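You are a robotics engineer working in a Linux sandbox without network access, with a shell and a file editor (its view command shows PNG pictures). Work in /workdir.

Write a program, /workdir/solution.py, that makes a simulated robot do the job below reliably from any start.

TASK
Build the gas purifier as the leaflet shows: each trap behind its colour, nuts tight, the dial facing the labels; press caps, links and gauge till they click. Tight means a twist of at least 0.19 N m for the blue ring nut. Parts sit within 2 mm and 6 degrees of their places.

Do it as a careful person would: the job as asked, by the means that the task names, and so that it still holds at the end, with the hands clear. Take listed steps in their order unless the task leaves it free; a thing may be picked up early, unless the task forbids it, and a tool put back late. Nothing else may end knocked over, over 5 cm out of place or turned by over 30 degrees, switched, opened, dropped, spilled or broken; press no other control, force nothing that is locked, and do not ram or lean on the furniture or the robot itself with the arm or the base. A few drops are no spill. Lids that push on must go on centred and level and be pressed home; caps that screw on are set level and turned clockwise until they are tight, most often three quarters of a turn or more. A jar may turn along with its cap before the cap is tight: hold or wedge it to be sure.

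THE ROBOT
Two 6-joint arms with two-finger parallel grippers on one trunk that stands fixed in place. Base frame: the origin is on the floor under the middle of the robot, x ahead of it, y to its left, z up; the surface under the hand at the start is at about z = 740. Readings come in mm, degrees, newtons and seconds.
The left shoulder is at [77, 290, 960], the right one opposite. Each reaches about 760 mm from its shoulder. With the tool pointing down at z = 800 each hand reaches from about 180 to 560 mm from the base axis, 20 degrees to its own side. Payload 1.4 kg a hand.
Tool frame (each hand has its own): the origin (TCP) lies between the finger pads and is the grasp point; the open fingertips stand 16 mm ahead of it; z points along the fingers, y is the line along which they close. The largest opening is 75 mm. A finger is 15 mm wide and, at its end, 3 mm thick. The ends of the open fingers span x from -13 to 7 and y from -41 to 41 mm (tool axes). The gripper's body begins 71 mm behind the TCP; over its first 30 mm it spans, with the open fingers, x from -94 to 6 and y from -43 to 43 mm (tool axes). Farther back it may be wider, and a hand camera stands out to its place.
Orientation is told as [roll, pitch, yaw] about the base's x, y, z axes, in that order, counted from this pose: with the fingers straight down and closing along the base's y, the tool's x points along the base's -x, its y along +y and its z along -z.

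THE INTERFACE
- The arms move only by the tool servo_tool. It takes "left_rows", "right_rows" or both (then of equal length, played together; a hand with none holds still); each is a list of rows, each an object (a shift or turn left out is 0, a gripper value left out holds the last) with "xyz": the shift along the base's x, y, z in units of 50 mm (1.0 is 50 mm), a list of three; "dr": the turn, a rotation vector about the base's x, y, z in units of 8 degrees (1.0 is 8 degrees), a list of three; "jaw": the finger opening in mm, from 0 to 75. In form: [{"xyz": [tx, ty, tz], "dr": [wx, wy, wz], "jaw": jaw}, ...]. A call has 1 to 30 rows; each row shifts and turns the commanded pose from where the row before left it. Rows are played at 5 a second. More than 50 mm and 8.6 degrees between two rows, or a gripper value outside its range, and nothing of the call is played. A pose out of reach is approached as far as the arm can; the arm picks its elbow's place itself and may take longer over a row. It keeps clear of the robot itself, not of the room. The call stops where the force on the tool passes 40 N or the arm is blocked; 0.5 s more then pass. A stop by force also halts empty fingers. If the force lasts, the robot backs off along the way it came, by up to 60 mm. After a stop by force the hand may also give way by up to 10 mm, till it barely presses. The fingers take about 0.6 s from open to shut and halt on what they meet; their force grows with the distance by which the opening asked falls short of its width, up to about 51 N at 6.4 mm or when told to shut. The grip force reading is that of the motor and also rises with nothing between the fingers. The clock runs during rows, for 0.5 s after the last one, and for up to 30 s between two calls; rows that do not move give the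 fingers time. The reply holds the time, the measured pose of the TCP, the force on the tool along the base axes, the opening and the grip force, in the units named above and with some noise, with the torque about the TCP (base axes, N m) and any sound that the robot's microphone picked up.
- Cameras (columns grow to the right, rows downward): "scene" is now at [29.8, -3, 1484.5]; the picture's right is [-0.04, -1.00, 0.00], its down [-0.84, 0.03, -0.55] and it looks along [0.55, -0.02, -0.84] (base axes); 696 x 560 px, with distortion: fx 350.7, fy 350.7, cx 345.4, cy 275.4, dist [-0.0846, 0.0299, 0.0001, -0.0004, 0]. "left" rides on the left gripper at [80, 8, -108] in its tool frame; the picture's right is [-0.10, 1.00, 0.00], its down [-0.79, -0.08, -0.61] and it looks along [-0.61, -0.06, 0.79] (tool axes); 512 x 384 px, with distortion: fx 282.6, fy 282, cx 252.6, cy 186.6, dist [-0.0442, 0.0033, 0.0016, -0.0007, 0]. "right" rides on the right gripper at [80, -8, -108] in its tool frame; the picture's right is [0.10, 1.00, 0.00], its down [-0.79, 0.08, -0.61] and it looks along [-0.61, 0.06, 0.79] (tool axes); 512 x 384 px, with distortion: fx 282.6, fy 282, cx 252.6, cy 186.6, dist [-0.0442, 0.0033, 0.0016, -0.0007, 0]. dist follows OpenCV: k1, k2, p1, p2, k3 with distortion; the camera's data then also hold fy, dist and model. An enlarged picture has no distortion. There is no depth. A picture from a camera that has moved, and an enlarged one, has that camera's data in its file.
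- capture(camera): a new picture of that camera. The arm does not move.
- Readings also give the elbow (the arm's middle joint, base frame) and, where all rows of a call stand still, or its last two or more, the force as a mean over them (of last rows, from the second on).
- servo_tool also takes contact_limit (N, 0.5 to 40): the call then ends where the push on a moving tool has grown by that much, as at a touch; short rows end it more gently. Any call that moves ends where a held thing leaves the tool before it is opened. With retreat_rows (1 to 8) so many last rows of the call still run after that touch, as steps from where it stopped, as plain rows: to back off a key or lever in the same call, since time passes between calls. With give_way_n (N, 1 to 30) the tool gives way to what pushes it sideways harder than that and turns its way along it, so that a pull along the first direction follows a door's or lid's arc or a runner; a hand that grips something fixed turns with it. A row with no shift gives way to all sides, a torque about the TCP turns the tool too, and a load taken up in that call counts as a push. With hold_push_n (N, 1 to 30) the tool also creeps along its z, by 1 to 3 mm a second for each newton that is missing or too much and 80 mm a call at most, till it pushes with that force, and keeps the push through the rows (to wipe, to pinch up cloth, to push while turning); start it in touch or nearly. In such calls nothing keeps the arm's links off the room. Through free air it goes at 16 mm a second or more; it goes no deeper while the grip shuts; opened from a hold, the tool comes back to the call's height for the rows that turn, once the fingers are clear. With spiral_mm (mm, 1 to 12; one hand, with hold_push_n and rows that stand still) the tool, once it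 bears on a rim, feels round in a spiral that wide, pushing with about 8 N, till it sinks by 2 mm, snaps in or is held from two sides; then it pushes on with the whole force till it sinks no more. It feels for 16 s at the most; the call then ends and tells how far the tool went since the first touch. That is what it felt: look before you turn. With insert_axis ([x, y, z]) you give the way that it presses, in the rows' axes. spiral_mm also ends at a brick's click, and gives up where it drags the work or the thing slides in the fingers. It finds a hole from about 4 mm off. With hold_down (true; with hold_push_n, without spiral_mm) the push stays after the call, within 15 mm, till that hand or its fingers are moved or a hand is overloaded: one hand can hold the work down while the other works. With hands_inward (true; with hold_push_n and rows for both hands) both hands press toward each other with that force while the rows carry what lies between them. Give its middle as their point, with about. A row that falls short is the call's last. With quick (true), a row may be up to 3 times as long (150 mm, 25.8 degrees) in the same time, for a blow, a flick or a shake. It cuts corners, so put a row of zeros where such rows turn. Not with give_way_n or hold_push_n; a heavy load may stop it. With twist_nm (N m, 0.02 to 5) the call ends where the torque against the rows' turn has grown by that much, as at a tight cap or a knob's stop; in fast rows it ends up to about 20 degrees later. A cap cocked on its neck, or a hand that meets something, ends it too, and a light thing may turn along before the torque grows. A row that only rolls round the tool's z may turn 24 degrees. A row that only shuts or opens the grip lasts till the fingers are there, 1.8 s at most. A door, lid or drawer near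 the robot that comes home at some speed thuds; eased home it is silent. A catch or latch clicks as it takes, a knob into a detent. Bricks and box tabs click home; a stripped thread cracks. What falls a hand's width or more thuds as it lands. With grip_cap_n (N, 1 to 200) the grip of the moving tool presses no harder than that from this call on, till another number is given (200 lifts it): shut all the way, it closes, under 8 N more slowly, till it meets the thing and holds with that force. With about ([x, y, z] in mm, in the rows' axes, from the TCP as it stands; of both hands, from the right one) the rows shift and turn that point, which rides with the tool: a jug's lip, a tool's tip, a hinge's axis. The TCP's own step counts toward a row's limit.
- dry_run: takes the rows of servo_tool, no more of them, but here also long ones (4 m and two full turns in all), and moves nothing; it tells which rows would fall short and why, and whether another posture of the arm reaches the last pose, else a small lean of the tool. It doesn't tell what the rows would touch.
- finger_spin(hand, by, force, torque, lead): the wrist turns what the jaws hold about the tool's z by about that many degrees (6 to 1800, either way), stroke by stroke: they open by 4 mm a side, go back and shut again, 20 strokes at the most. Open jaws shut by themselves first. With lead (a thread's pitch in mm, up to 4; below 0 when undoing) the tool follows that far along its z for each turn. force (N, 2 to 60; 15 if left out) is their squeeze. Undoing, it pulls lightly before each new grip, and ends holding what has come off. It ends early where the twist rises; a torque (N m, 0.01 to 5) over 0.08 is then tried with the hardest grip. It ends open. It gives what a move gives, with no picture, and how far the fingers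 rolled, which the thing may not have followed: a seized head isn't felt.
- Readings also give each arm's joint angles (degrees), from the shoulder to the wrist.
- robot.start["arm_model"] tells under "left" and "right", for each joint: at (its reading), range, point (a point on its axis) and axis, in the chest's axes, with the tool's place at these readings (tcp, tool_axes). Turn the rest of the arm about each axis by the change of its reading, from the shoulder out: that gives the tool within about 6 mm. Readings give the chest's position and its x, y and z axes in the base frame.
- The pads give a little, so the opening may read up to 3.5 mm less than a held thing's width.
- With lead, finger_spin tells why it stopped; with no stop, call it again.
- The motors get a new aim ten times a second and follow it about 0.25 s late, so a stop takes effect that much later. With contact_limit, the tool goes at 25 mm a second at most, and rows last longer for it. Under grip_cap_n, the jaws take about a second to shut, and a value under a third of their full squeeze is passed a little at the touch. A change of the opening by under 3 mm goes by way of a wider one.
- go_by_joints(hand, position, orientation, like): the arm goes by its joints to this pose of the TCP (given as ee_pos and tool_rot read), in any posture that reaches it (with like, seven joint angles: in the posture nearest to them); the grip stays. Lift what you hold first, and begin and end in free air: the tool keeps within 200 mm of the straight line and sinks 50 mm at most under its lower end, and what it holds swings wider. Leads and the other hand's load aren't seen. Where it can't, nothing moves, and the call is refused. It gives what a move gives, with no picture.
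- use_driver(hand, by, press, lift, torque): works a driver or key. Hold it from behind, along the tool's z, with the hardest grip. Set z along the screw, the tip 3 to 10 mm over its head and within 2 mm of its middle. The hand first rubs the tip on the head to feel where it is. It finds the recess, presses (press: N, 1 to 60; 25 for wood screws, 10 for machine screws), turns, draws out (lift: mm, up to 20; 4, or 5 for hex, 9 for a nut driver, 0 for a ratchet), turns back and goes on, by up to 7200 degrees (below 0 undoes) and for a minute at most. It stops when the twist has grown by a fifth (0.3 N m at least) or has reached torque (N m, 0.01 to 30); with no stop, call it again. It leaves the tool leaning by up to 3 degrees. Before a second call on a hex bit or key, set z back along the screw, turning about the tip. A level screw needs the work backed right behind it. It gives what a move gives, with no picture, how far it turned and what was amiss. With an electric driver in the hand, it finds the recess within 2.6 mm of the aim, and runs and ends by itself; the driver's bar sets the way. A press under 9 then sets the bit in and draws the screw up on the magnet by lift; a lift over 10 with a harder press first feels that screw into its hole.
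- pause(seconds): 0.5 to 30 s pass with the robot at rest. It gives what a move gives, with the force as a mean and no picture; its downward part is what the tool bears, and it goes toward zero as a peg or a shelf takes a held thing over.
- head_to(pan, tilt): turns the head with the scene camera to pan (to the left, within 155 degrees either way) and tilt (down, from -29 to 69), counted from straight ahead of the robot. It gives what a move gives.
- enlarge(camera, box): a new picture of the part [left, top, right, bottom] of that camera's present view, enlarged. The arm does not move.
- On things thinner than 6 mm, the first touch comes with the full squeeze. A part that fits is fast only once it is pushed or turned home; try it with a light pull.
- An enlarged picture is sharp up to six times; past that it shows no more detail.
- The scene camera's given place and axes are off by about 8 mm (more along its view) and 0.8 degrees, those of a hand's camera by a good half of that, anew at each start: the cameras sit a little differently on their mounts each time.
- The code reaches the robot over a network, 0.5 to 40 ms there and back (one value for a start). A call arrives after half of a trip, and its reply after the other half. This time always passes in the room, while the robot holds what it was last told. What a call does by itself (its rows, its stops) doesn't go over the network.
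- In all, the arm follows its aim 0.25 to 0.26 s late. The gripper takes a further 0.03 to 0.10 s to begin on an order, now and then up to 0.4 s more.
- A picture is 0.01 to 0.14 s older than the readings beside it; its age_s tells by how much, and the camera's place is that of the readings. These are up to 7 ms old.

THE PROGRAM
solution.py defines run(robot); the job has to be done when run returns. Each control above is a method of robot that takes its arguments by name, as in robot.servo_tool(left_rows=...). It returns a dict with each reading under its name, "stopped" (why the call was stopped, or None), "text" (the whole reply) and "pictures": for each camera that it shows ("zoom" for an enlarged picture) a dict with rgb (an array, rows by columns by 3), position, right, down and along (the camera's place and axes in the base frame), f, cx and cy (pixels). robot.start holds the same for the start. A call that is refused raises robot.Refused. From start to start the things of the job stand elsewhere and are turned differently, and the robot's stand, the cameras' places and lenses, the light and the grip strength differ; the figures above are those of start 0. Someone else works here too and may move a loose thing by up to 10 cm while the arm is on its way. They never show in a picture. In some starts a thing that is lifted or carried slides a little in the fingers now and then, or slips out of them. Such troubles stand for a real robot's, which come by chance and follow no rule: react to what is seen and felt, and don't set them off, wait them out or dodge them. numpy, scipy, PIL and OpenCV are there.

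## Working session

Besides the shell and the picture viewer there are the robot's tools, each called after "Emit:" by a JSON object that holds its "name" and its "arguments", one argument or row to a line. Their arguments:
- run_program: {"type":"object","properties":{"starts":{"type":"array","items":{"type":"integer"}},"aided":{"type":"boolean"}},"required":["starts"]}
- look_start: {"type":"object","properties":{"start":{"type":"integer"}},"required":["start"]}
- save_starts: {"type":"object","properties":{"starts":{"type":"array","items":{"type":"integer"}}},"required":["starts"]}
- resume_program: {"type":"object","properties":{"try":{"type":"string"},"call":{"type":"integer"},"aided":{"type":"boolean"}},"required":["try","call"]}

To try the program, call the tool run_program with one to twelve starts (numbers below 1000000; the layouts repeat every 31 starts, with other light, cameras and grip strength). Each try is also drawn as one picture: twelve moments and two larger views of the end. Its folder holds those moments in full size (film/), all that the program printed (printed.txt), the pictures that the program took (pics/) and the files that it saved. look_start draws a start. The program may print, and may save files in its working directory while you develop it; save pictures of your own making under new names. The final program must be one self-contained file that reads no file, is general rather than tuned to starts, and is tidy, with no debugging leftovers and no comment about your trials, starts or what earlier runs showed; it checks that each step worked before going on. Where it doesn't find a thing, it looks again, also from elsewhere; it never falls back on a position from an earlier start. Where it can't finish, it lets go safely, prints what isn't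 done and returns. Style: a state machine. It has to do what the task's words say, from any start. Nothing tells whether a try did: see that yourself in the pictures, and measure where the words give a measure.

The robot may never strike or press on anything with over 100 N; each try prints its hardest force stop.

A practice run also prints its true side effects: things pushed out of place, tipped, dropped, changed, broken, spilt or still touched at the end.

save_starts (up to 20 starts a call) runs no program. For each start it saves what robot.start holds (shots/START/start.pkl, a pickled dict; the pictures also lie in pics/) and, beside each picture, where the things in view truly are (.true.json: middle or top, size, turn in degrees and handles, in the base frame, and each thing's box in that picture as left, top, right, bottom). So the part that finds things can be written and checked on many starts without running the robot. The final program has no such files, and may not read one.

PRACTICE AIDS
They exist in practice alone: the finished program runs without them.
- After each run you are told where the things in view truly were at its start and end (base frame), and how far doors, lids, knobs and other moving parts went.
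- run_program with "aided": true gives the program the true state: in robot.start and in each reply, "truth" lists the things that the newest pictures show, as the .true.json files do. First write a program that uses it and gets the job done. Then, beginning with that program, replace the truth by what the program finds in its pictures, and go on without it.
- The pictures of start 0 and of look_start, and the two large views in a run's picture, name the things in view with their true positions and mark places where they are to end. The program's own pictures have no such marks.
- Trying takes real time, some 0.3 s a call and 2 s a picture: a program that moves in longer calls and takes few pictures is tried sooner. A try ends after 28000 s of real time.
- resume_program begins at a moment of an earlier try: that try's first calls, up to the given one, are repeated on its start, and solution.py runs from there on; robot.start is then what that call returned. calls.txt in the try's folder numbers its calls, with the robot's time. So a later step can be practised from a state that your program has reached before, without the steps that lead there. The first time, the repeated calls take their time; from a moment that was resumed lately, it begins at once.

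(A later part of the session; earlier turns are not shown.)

View /workdir/pics/a.png

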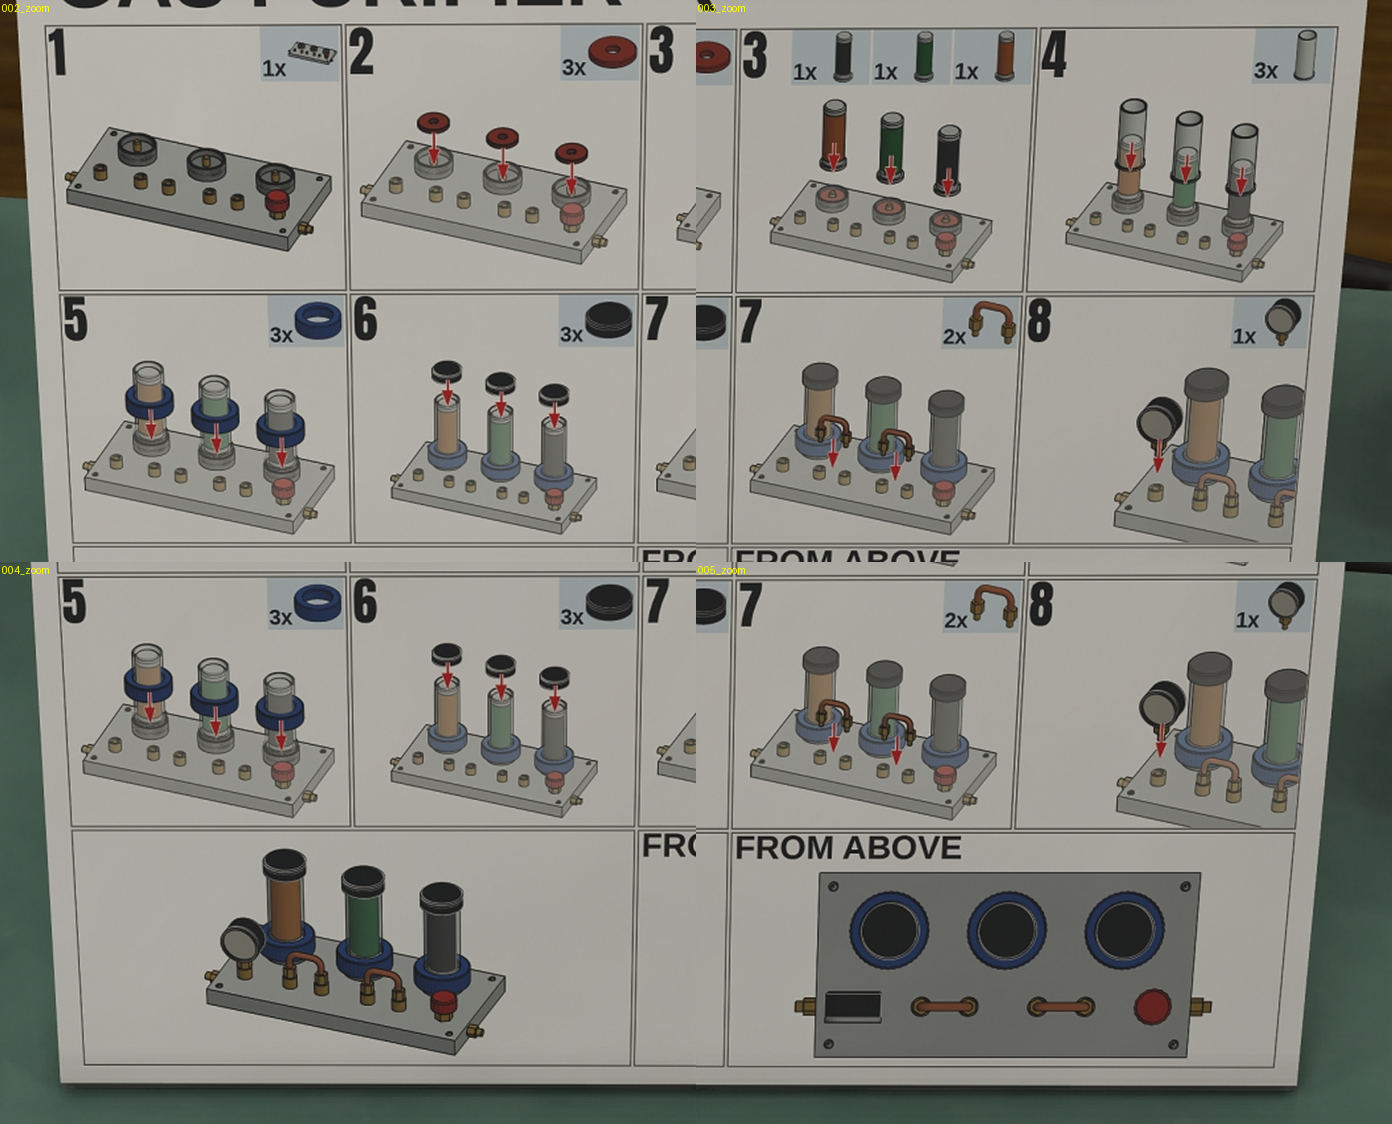

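View /workdir/pics/b.png

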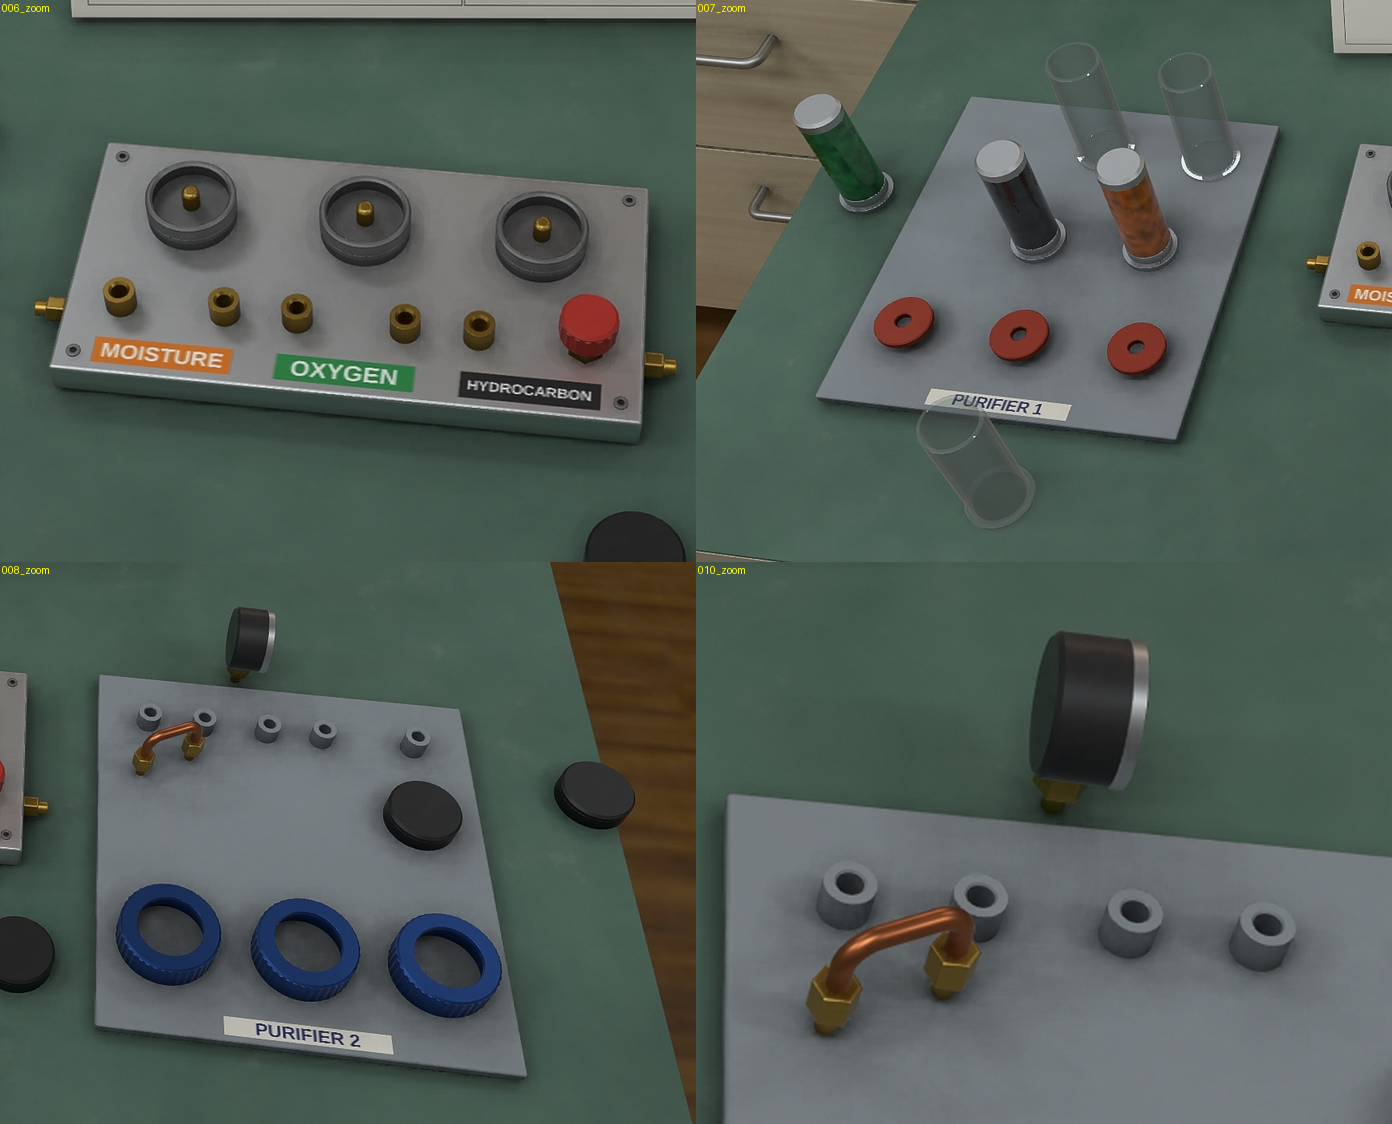

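```bash
cd /workdir; python3 -c "
import json,pickle
for s in range(31):
    T=json.load(open(f'shots/{s}/pics/000_scene.true.json'))['things']
    ab={'purifier plate':'P','seal disc':'d','orange moisture trap':'O','green oxygen trap':'G','black hydrocarbon trap':'B','clear guard sleeve':'s','blue ring nut':'n','sleeve cap':'c'}
    T.sort(key=lambda t:'PdOGBsnc'.find(ab.get(t['name'],'z')))
    print(s,len(T),' '.join(f\"{ab.get(t['name'],t['name'])}({t['centre'][0]:.0f},{t['centre'][1]:.0f},{t['foot_top_z'][0]-740:.0f}\"+(f\",y{t['yaw']:.0f}\" if t['name'][0]=='p' or t['tilt'] else '')+(f\",T{t['tilt']}\" if t['tilt'] else '')+')' for t in T))
names=set()
for s in range(31):
  for c in ['scene','left','right']:
    for t in json.load(open(f'shots/{s}/pics/000_{c}.true.json'))['things']:
      if t['name'] not in names: names.add(t['name']); print(s,c,t)
"

```

```text
0 16 P(530,-13,0,y-90) d(453,381,15) d(453,305,15) d(453,229,15) O(533,229,8) G(533,381,8) B(533,305,8) s(548,470,0) s(354,370,0) s(359,58,0) n(457,-229,8) n(457,-305,8) n(457,-381,8) c(349,-23,0) c(703,-288,0) c(417,-458,0)
1 16 P(566,91,0,y-89) d(453,481,15) d(453,405,15) d(453,329,15) O(533,347,8) G(559,560,0) B(530,423,8) s(354,384,0) s(613,405,8) s(613,329,8) n(457,-129,8) n(457,-205,8) n(457,-281,8) c(559,-283,8) c(439,-45,0) c(593,-392,0)
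2 16 P(451,69,0,y-177) d(403,431,15) d(403,355,15) d(403,279,15) O(483,279,8) G(483,431,8) B(478,341,8) s(279,359,-7,y-96,T92) s(563,355,8) s(306,203,0) n(409,-152,8) n(407,-255,8) n(407,-331,8) c(512,-96,0) c(670,-297,0) c(571,-385,-1,y-101,T13)
3 16 P(553,71,0,y3) d(453,481,15) d(453,405,15) d(453,329,15) O(533,329,8) G(533,481,8) B(529,387,8) s(525,255,0) s(362,373,0) s(465,261,0) n(457,-129,8) n(457,-205,8) n(457,-281,8) c(343,71,0) c(701,-294,0) c(533,-58,0)
4 16 P(513,-7,0,y-85) d(403,381,15) d(403,305,15) d(403,229,15) O(483,229,8) G(492,372,8) B(483,305,8) s(336,469,0) s(563,305,8) s(373,140,0) n(407,-229,8) n(407,-305,8) n(407,-381,8) c(349,-139,0) c(332,-332,-1,y-98,T12) c(664,-300,0)
5 16 P(467,28,0,y-42) d(453,431,15) d(453,355,15) d(453,279,15) O(518,299,8) G(514,502,0) B(515,388,8) s(397,504,0) s(353,377,0) s(613,279,8) n(457,-179,8) n(457,-255,8) n(457,-331,8) c(553,-172,8) c(385,-363,-2,y43,T12) c(358,-266,0)
6 16 P(510,100,0,y-90) d(403,481,15) d(403,405,15) d(403,329,15) O(483,329,8) G(455,586,-7,y21,T93) B(483,405,8) s(318,519,0) s(389,563,0) s(371,215,0) n(407,-129,8) n(407,-205,8) n(407,-281,8) c(313,91,0) c(643,-212,0) c(446,-355,0)
7 16 P(386,15,0,y16) d(353,431,15) d(353,355,15) d(353,279,15) O(496,161,0) G(433,431,8) B(416,355,8) s(235,357,-11,y94,T92) s(441,494,0) s(295,194,0) n(357,-179,8) n(357,-255,8) n(357,-331,8) c(478,-406,0) c(479,-260,8) c(596,-405,0)
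8 16 P(541,41,0,y-90) d(453,431,15) d(453,355,15) d(453,279,15) O(533,279,8) G(519,436,8) B(533,363,8) s(373,493,0) s(613,355,8) s(412,-31,0) n(457,-179,8) n(457,-255,8) n(457,-331,8) c(400,81,0) c(572,-201,8) c(663,-144,0,y-159,T12)
9 16 P(413,55,0,y-176) d(403,431,15) d(403,355,15) d(403,279,15) O(483,279,8) G(464,456,8) B(483,355,8) s(352,511,0) s(609,157,0) s(318,221,0) n(407,-179,8) n(407,-255,8) n(407,-331,8) c(645,-274,0) c(299,-208,0) c(530,-404,0)
10 16 P(490,-59,0,y90) d(403,331,15) d(403,255,15) d(403,179,15) O(483,179,8) G(484,409,0) B(483,255,8) s(341,412,0) s(563,255,8) s(621,-27,0) n(387,-281,8) n(407,-355,8) n(407,-431,8) c(355,22,0) c(318,-108,0) c(605,-196,0)
11 16 P(408,-36,0,y165) d(403,331,15) d(403,255,15) d(403,179,15) O(483,179,8) G(483,331,8) B(486,276,8) s(294,305,0) s(563,255,8) s(290,182,-11,y-87,T92) n(407,-279,8) n(407,-355,8) n(408,-450,8) c(641,-319,0) c(310,-294,0) c(572,-521,0)
12 16 P(510,50,0,y-90) d(403,431,15) d(403,355,15) d(403,279,15) O(483,279,8) G(483,431,8) B(463,347,8) s(420,522,0) s(625,157,0) s(631,-23,0) n(407,-179,8) n(407,-255,8) n(407,-331,8) c(335,-254,-1,y-83,T13) c(333,-354,-2,y-123,T13) c(477,-366,8)
13 16 P(560,-100,0,y-90) d(453,281,15) d(453,205,15) d(453,129,15) O(517,139,8) G(530,315,8) B(526,227,8) s(453,361,0) s(613,205,8) s(393,5,0) n(431,-262,-2,y56,T9) n(436,-400,8) n(427,-476,8) c(635,-476,-1,y-84,T14) c(551,-433,8) c(516,-310,8)
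14 16 P(510,50,0,y-90) d(403,431,15) d(403,355,15) d(403,279,15) O(483,279,8) G(483,431,8) B(493,335,8) s(336,511,0) s(312,121,0) s(639,99,0) n(431,-166,8) n(430,-242,8) n(428,-318,8) c(482,-406,0) c(301,-116,0) c(299,-272,0)
15 16 P(460,0,0,y-90) d(353,381,15) d(353,305,15) d(353,229,15) O(360,143,-11,y-5,T92) G(433,381,8) B(433,305,8) s(255,359,0) s(228,228,-11,y-100,T92) s(320,52,0) n(333,-198,8) n(335,-299,8) n(333,-375,8) c(452,-303,8) c(543,-281,-2,y-47,T14) c(301,-459,0)
16 16 P(544,30,0,y-87) d(453,431,15) d(453,355,15) d(453,279,15) O(511,185,-5,y172,T69) G(533,431,8) B(533,355,8) s(359,405,0) s(351,226,0) s(376,152,0) n(457,-179,8) n(457,-255,8) n(457,-331,8) c(407,78,0) c(676,-367,0) c(576,-417,0)
17 16 P(561,-57,0,y-85) d(453,331,15) d(453,255,15) d(453,179,15) O(538,153,8) G(544,318,8) B(533,255,8) s(353,351,0) s(613,255,8) s(613,179,8) n(457,-279,8) n(457,-355,8) n(474,-442,8) c(409,37,0) c(712,-377,0) c(718,-511,0)
18 16 P(593,-9,0,y-87) d(503,381,15) d(503,305,15) d(503,229,15) O(583,229,8) G(566,465,0) B(583,305,8) s(450,465,0) s(417,345,0) s(750,-37,0) n(496,-220,8) n(496,-296,8) n(495,-372,8) c(566,-458,0) c(701,-292,-1,y-102,T14) c(758,-459,0)
19 16 P(572,-57,0,y-90) d(403,331,15) d(403,255,15) d(403,179,15) O(483,158,8) G(465,316,8) B(483,255,8) s(563,331,8) s(462,413,0) s(336,66,0) n(404,-260,8) n(407,-355,8) n(407,-431,8) c(310,-130,0) c(300,-267,0) c(669,-484,0)
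20 16 P(524,-59,0,y-88) d(403,331,15) d(403,255,15) d(403,179,15) O(483,160,8) G(483,331,8) B(483,255,8) s(299,294,0) s(311,71,0) s(402,-67,0) n(407,-279,8) n(407,-355,8) n(407,-431,8) c(446,-529,0) c(483,-457,8) c(570,-276,7,y13,T8)
21 16 P(501,31,0,y95) d(403,431,15) d(403,355,15) d(403,279,15) O(473,183,-5,y48,T73) G(465,491,0) B(483,355,8) s(309,447,0) s(563,355,8) s(626,128,0) n(407,-179,8) n(407,-255,8) n(407,-331,8) c(479,-245,8) c(496,-406,0) c(645,-349,0)
22 16 P(430,29,0,y179) d(353,381,15) d(353,305,15) d(353,229,15) O(433,229,8) G(414,444,0) B(433,305,8) s(246,184,0) s(252,352,0) s(341,147,0) n(344,-220,8) n(357,-305,8) n(357,-381,8) c(567,-81,0) c(580,-283,0) c(532,-190,-1,y65,T19)
23 16 copper link(684,-89,0) P(560,-50,0,y-90) d(453,331,15) d(453,255,15) d(453,179,15) O(515,178,8) G(513,412,0) B(533,309,8) s(343,338,-11,y95,T92) s(688,19,0) s(415,15,0) n(457,-279,8) n(457,-355,8) n(457,-431,8) c(487,-515,0) c(425,-59,0)
24 16 P(540,69,0,y-171) d(503,431,15) d(503,355,15) d(503,279,15) O(583,279,8) G(583,492,0) B(572,350,8) s(557,207,0) s(413,324,0) s(494,210,0) n(507,-179,8) n(507,-255,8) n(507,-331,8) c(625,-355,8) c(569,-428,0) c(436,-266,-1,y-72,T14)
25 16 P(501,-79,0,y19) d(453,331,15) d(453,255,15) d(453,179,15) O(513,184,8) G(527,312,8) B(533,255,8) s(613,331,8) s(613,255,8) s(525,419,0) n(457,-257,8) n(457,-355,8) n(457,-431,8) c(545,-362,8) c(692,-399,0) c(354,-401,0)
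26 16 P(570,39,0,y-90) d(453,431,15) d(453,355,15) d(453,279,15) O(533,279,8) G(545,443,8) B(533,355,8) s(613,431,8) s(340,374,-11,y79,T92) s(613,279,8) n(457,-179,8) n(457,-255,8) n(457,-331,8) c(493,-426,0) c(374,-90,0) c(580,-425,0)
27 16 P(596,-17,0,y-88) d(503,381,15) d(503,305,15) d(503,229,15) O(585,240,8) G(583,381,8) B(579,323,8) s(390,238,-11,y91,T92) s(432,442,0) s(475,-51,0) n(507,-229,8) n(507,-305,8) n(507,-381,8) c(710,-419,-1,y-96,T12) c(460,-138,0) c(403,-256,0)
28 16 P(464,-54,0,y-145) d(403,331,15) d(403,255,15) d(403,179,15) O(469,165,8) G(434,392,0) B(465,257,8) s(563,331,8) s(293,216,-6,y104,T92) s(292,371,0) n(389,-261,8) n(390,-337,8) n(391,-413,8) c(328,-501,0) c(464,-399,8) c(654,-407,0)
29 16 P(532,133,0,y-16) d(453,481,15) d(453,405,15) d(453,329,15) O(540,312,8) G(530,504,8) B(535,434,8) s(363,369,0) s(613,405,8) s(613,329,8) n(457,-129,8) n(457,-205,8) n(457,-281,8) c(667,-214,-2,y-27,T12) c(533,-360,0) c(690,-301,0)
30 16 P(488,-3,0,y-90) d(353,381,15) d(353,305,15) d(353,229,15) O(433,229,8) G(433,381,8) B(423,292,8) s(272,363,0) s(267,58,0) s(435,461,0) n(349,-197,8) n(357,-305,8) n(357,-381,8) c(284,-18,0) c(607,-326,0) c(256,-234,0)
0 scene {'name': 'purifier plate', 'centre': [530.0, -13.0, 763.0], 'size': [300.0, 136.0, 46.0], 'yaw': -90.0, 'tilt': 0, 'foot_top_z': [740.0, 786.0], 'box': [280, 249, 397, 299]}
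0 scene {'name': 'seal disc', 'centre': [453.0, 381.0, 757.0], 'size': [36.0, 36.0, 5.0], 'yaw': -90.0, 'tilt': 0, 'foot_top_z': [755.0, 760.0], 'box': [168, 296, 185, 309]}
0 scene {'name': 'orange moisture trap', 'centre': [533.0, 229.0, 793.0], 'size': [36.0, 36.0, 90.0], 'yaw': -90.0, 'tilt': 0, 'foot_top_z': [748.0, 838.0], 'box': [237, 275, 251, 281]}
0 scene {'name': 'clear guard sleeve', 'centre': [548.0, 470.0, 785.0], 'size': [41.0, 41.0, 90.0], 'yaw': -13.0, 'tilt': 0, 'foot_top_z': [740.0, 830.0], 'box': [129, 248, 161, 281]}
0 scene {'name': 'green oxygen trap', 'centre': [533.0, 381.0, 793.0], 'size': [36.0, 36.0, 90.0], 'yaw': -90.0, 'tilt': 0, 'foot_top_z': [748.0, 838.0], 'box': [164, 251, 189, 282]}
0 scene {'name': 'black hydrocarbon trap', 'centre': [533.0, 305.0, 793.0], 'size': [36.0, 36.0, 90.0], 'yaw': -90.0, 'tilt': 0, 'foot_top_z': [748.0, 838.0]}
0 scene {'name': 'blue ring nut', 'centre': [457.0, -229.0, 757.0], 'size': [56.0, 56.0, 18.0], 'yaw': -90.0, 'tilt': 0, 'foot_top_z': [748.0, 766.0], 'box': [429, 289, 443, 305]}
0 scene {'name': 'sleeve cap', 'centre': [349.0, -23.0, 747.0], 'size': [43.0, 43.0, 13.0], 'yaw': -5.0, 'tilt': 0, 'foot_top_z': [740.0, 753.0], 'box': [338, 330, 357, 350]}
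23 scene {'name': 'copper link', 'centre': [684.0, -89.0, 760.0], 'size': [45.0, 13.0, 40.0], 'yaw': -89.0, 'tilt': 0, 'foot_top_z': [740.0, 780.0], 'box': [344, 200, 358, 211]}
```

```bash
cd /workdir; python3 -c "
from PIL import Image
ims=[Image.open(f'shots/{i}/pics/000_scene.png').crop((60,120,640,440)) for i in range(16,31)]
W=Image.new('RGB',(580*3,320*5))
for i,im in enumerate(ims): W.paste(im,((i%3)*580,(i//3)*320))
W.save(f'pics/m2.png')
"
```

```text
(no output)
```

View /workdir/pics/m2.png

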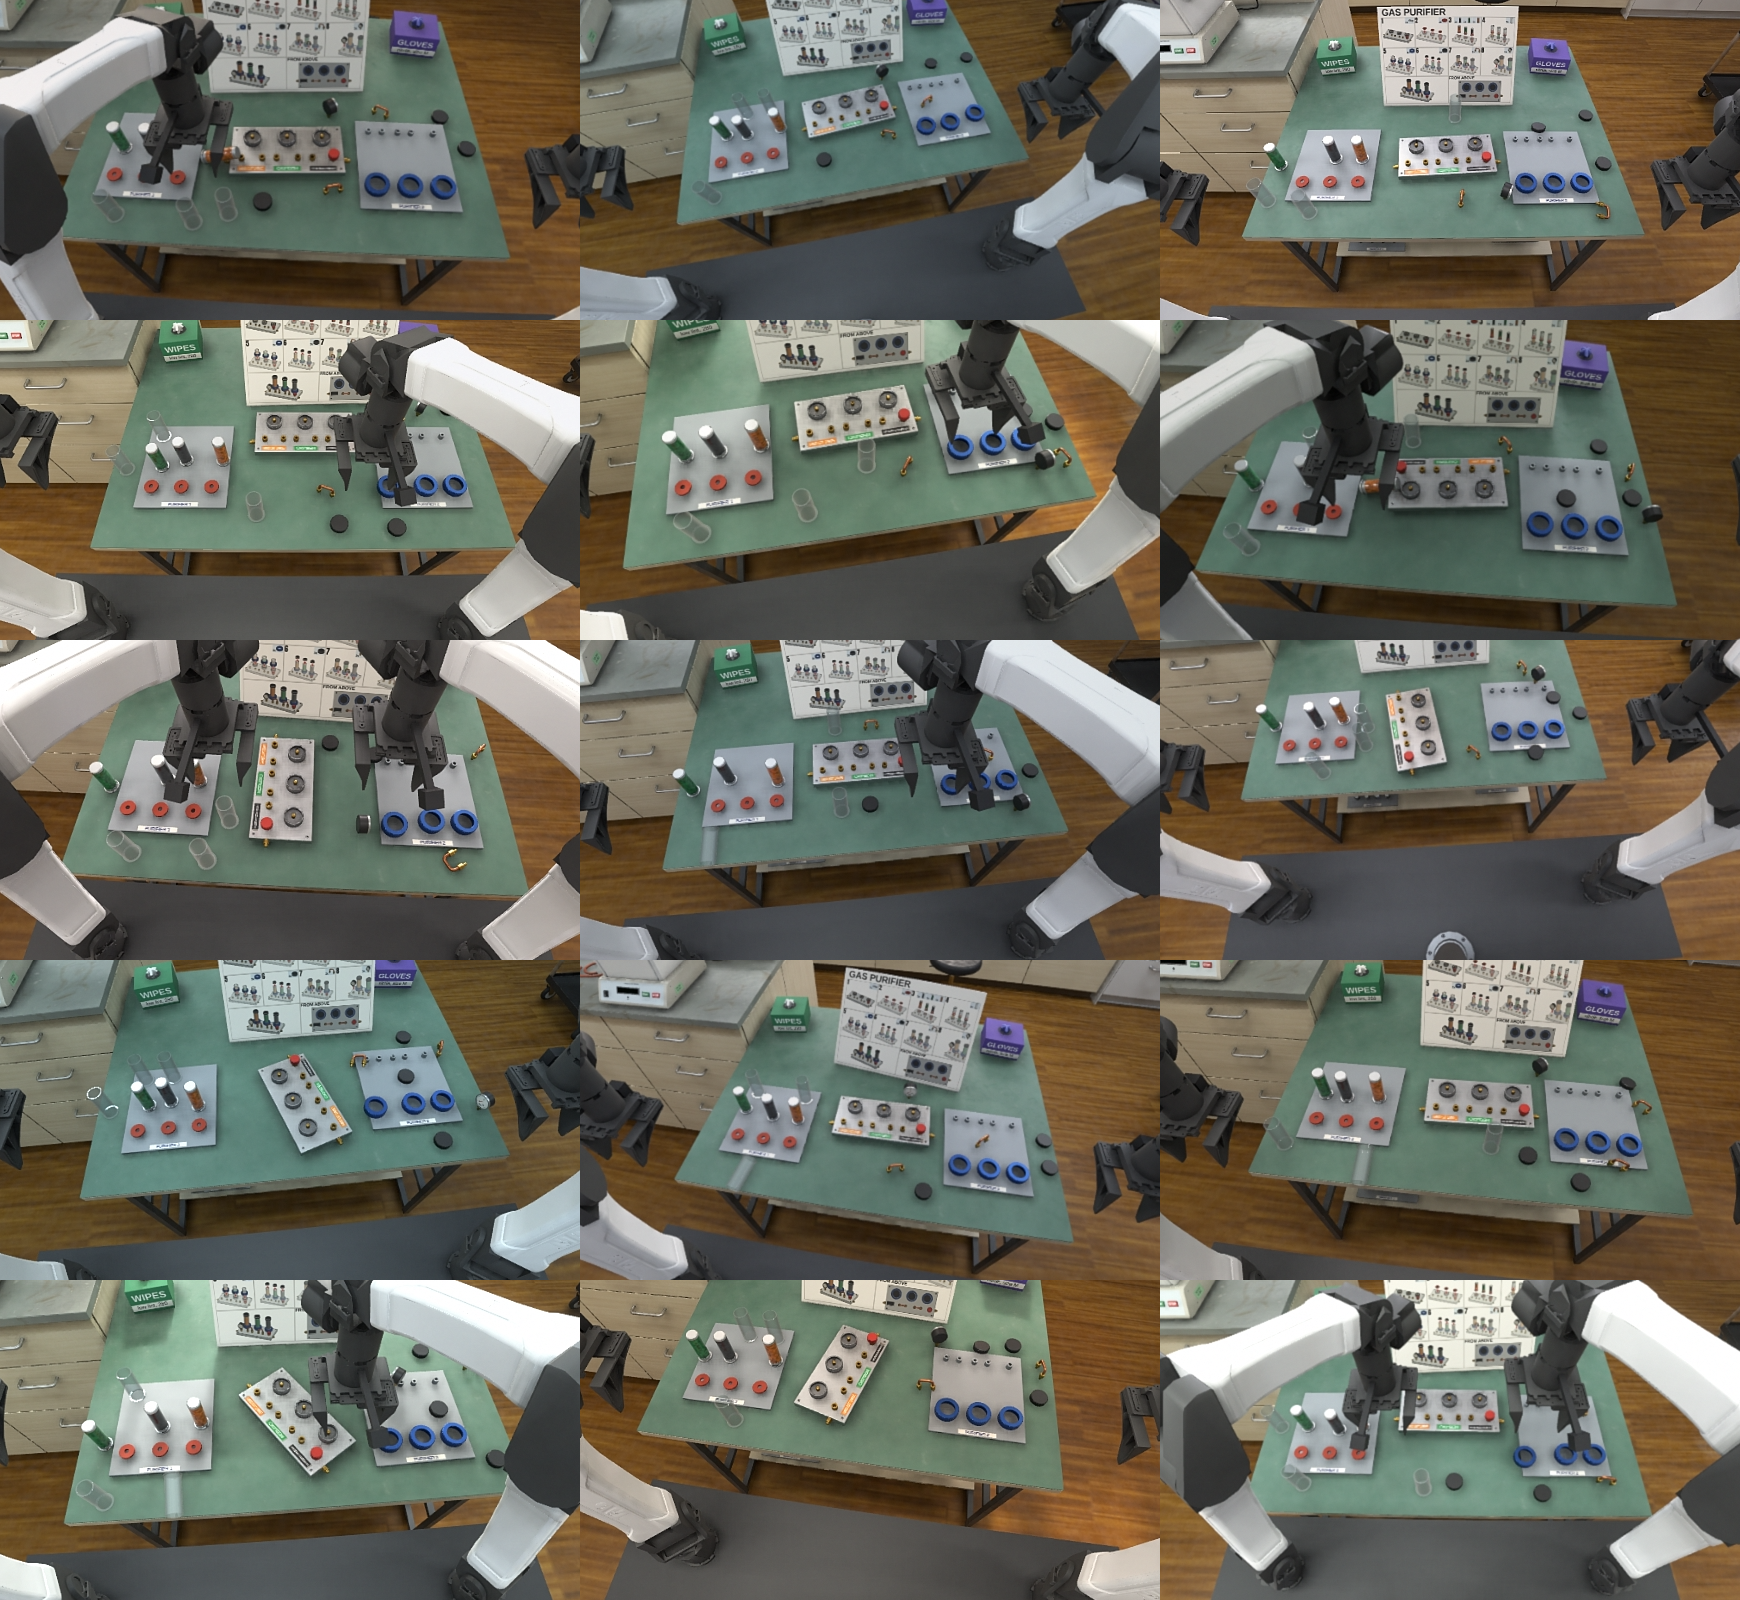

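```bash
cd /workdir; cat > solution.py <<'EOF'
import numpy as np, json, time
def run(robot):
    def call(name,full=False,**k):
        t=time.time()
        try: r=getattr(robot,name)(**k)
        except robot.Refused as e:
            print(name,'REFUSED',e); return
        if full: print(name,round(time.time()-t,2),list(r.keys()),list(r.get('pictures',{})),'\n',r['text'])
        else: print(name,round(time.time()-t,2),r.get('time'),r.get('right_ee_pos'),r.get('right_tool_rot'),r.get('right_ft_force'),r.get('right_joint angles'),r['stopped'])
        return r
    call('servo_tool',True,right_rows=[{'xyz':[0,0,0]}])
    call('servo_tool',right_rows=[{'xyz':[0,0,0]}]*5)
    call('servo_tool',right_rows=[{'xyz':[.5,0,0]}]*4)
    call('servo_tool',right_rows=[{'xyz':[0,0,0]}]*5)
    call('servo_tool',right_rows=[{'xyz':[0,.5,0]}]*4)
    call('servo_tool',right_rows=[{'xyz':[0,0,0]}]*5)
    call('servo_tool',right_rows=[{'xyz':[0,0,-.5]}]*4)
    call('servo_tool',right_rows=[{'xyz':[0,0,0]}]*30)
    for ax in range(3):
      for s in [1]*6+[-1]*6:
        v=[0,0,0];v[ax]=s*0.02
        call('servo_tool',right_rows=[{'xyz':v}])
    call('pause',True,seconds=1)
    call('capture',True,camera='right')
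    call('dry_run',True,right_rows=[{'xyz':[2,0,0]}]*4)
    call('go_by_joints',True,hand='right',position=[400,-100,900],orientation=[0,0,40])
    call('head_to',True,pan=0,tilt=58)
    call('enlarge',True,camera='right',box=[150,100,350,250])
    call('servo_tool',True,right_rows=[{'jaw':0}])
    call('capture',camera='right')
    call('servo_tool',True,right_rows=[{'jaw':40}])
    call('capture',camera='right')
EOF
```

```text
(no output)
```

Emit:
{"name": "run_program", "arguments": {
  "starts": [1]
}}

```text
start 1: the program ran to its end; ended at 48 s after 54 calls; force stops 0; side effects: none; picture: runs/005_start1/film.png
truly, at the start (base frame, mm): purifier plate middle [566.0, 91.0, 763.0], turned -89.0 degrees; seal disc middle [453.0, 481.0, 757.0], turned -90.0 degrees; orange moisture trap middle [533.0, 347.0, 793.0], turned -67.0 degrees; clear guard sleeve middle [354.0, 384.0, 785.0], turned -178.0 degrees; seal disc middle [453.0, 405.0, 757.0], turned -90.0 degrees; green oxygen trap middle [559.0, 560.0, 785.0], turned 175.0 degrees; clear guard sleeve middle [613.0, 405.0, 793.0], turned -90.0 degrees; seal disc middle [453.0, 329.0, 757.0], turned -90.0 degrees; black hydrocarbon trap middle [530.0, 423.0, 793.0], turned -60.0 degrees; clear guard sleeve middle [613.0, 329.0, 793.0], turned -90.0 degrees; blue ring nut middle [457.0, -129.0, 757.0], turned -90.0 degrees; sleeve cap middle [559.0, -283.0, 755.0], turned -67.0 degrees; blue ring nut middle [457.0, -205.0, 757.0], turned -90.0 degrees; sleeve cap middle [439.0, -45.0, 747.0], turned 168.0 degrees; blue ring nut middle [457.0, -281.0, 757.0], turned -90.0 degrees; sleeve cap middle [593.0, -392.0, 747.0], turned 51.0 degrees
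truly, at the end (base frame, mm): purifier plate middle [566.0, 91.0, 763.0], turned -89.0 degrees; seal disc middle [453.0, 481.0, 757.0], turned -90.0 degrees; orange moisture trap middle [533.0, 347.0, 793.0], turned -67.0 degrees; clear guard sleeve middle [354.0, 384.0, 785.0], turned -178.0 degrees; seal disc middle [453.0, 405.0, 757.0], turned -90.0 degrees; green oxygen trap middle [559.0, 560.0, 785.0], turned 175.0 degrees; clear guard sleeve middle [613.0, 405.0, 793.0], turned -90.0 degrees; seal disc middle [453.0, 329.0, 757.0], turned -90.0 degrees; black hydrocarbon trap middle [530.0, 423.0, 793.0], turned -60.0 degrees; clear guard sleeve middle [613.0, 329.0, 793.0], turned -90.0 degrees; blue ring nut middle [457.0, -129.0, 757.0], turned -90.0 degrees; sleeve cap middle [559.0, -283.0, 755.0], turned -67.0 degrees; blue ring nut middle [457.0, -205.0, 757.0], turned -90.0 degrees; sleeve cap middle [439.0, -45.0, 747.0], turned 168.0 degrees; blue ring nut middle [457.0, -281.0, 757.0], turned -90.0 degrees; copper link middle [372.0, -9.0, 760.0], turned -15.0 degrees
 'right_ft_force', 'right_mean force', 'right_moment', 'right_finger_gap', 'right_gripper_force', 'right_joint angles', 'right_elbow', "right joints allow a turn about the tool's z of", 'chest position', 'chest axes', 'head pan, tilt', 'pictures'] [] 
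 time: 47.1
left_ee_pos: [213.5, 512.5, 963.3]
left_tool_rot: [0.3, 0.6, 0.2]
left_ft_force: [-0.3, -0.1, -0.1]
left_mean force: [-0.18, -0.19, -0.24]
left_moment: [-0.01, -0.02, 0.0]
left_finger_gap: 74.8
left_gripper_force: 0.0
left_joint angles: [-46.8, 4.3, 0.0, 104.0, 71.9, 90.6, -46.6]
left_elbow: [86.2, 329.5, 1222.2]
right_ee_pos: [399.7, -99.7, 901.6]
right_tool_rot: [0.0, -0.3, 39.8]
right_ft_force: [-1.0, 0.2, 0.8]
right_mean force: [-0.63, -0.22, -0.11]
right_moment: [0.0, 0.04, -0.02]
right_finger_gap: 0.0
right_gripper_force: 39.1
right_joint angles: [31.5, 38.8, 0.0, 70.4, 70.5, 90.0, -8.4]
right_elbow: [218.7, -202.2, 1165.2]
right joints allow a turn about the tool's z of: [130.0, -110.0]
chest position: [0.1, 0.0, 960.0]
chest axes: [[1.0, 0.0, 0.0], [0.0, 1.0, 0.0], [0.0, 0.0, 1.0]]
head pan, tilt: [0.0, 57.9]
capture 0.72 None None None None None None
servo_tool 0.47 ['stopped', 'text', 'time', 'left_ee_pos', 'left_tool_rot', 'left_ft_force', 'left_mean force', 'left_moment', 'left_finger_gap', 'left_gripper_force', 'left_joint angles', 'left_elbow', 'right_ee_pos', 'right_tool_rot', 'right_ft_force', 'right_mean force', 'right_moment', 'right_finger_gap', 'right_gripper_force', 'right_joint angles', 'right_elbow', "right joints allow a turn about the tool's z of", 'chest position', 'chest axes', 'head pan, tilt', 'pictures'] [] 
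 time: 48.1
left_ee_pos: [213.5, 512.5, 963.3]
left_tool_rot: [0.3, 0.6, 0.2]
left_ft_force: [-1.0, -0.1, 0.4]
left_mean force: [0.02, -0.02, -0.15]
left_moment: [-0.01, 0.01, 0.0]
left_finger_gap: 74.8
left_gripper_force: 0.1
left_joint angles: [-46.8, 4.3, 0.0, 104.0, 71.9, 90.6, -46.6]
left_elbow: [86.2, 329.5, 1222.2]
right_ee_pos: [399.4, -99.5, 901.0]
right_tool_rot: [0.0, -0.3, 39.8]
right_ft_force: [-0.5, 0.6, 0.5]
right_mean force: [0.26, 0.32, 0.22]
right_moment: [0.0, -0.02, 0.0]
right_finger_gap: 40.0
right_gripper_force: 0.0
right_joint angles: [31.5, 38.8, 0.0, 70.5, 70.4, 90.0, -8.3]
right_elbow: [218.7, -202.2, 1165.2]
right joints allow a turn about the tool's z of: [130.0, -110.0]
chest position: [0.1, 0.0, 960.0]
chest axes: [[1.0, 0.0, 0.0], [0.0, 1.0, 0.0], [0.0, 0.0, 1.0]]
head pan, tilt: [0.0, 57.9]
capture 0.4 None None None None None None
```

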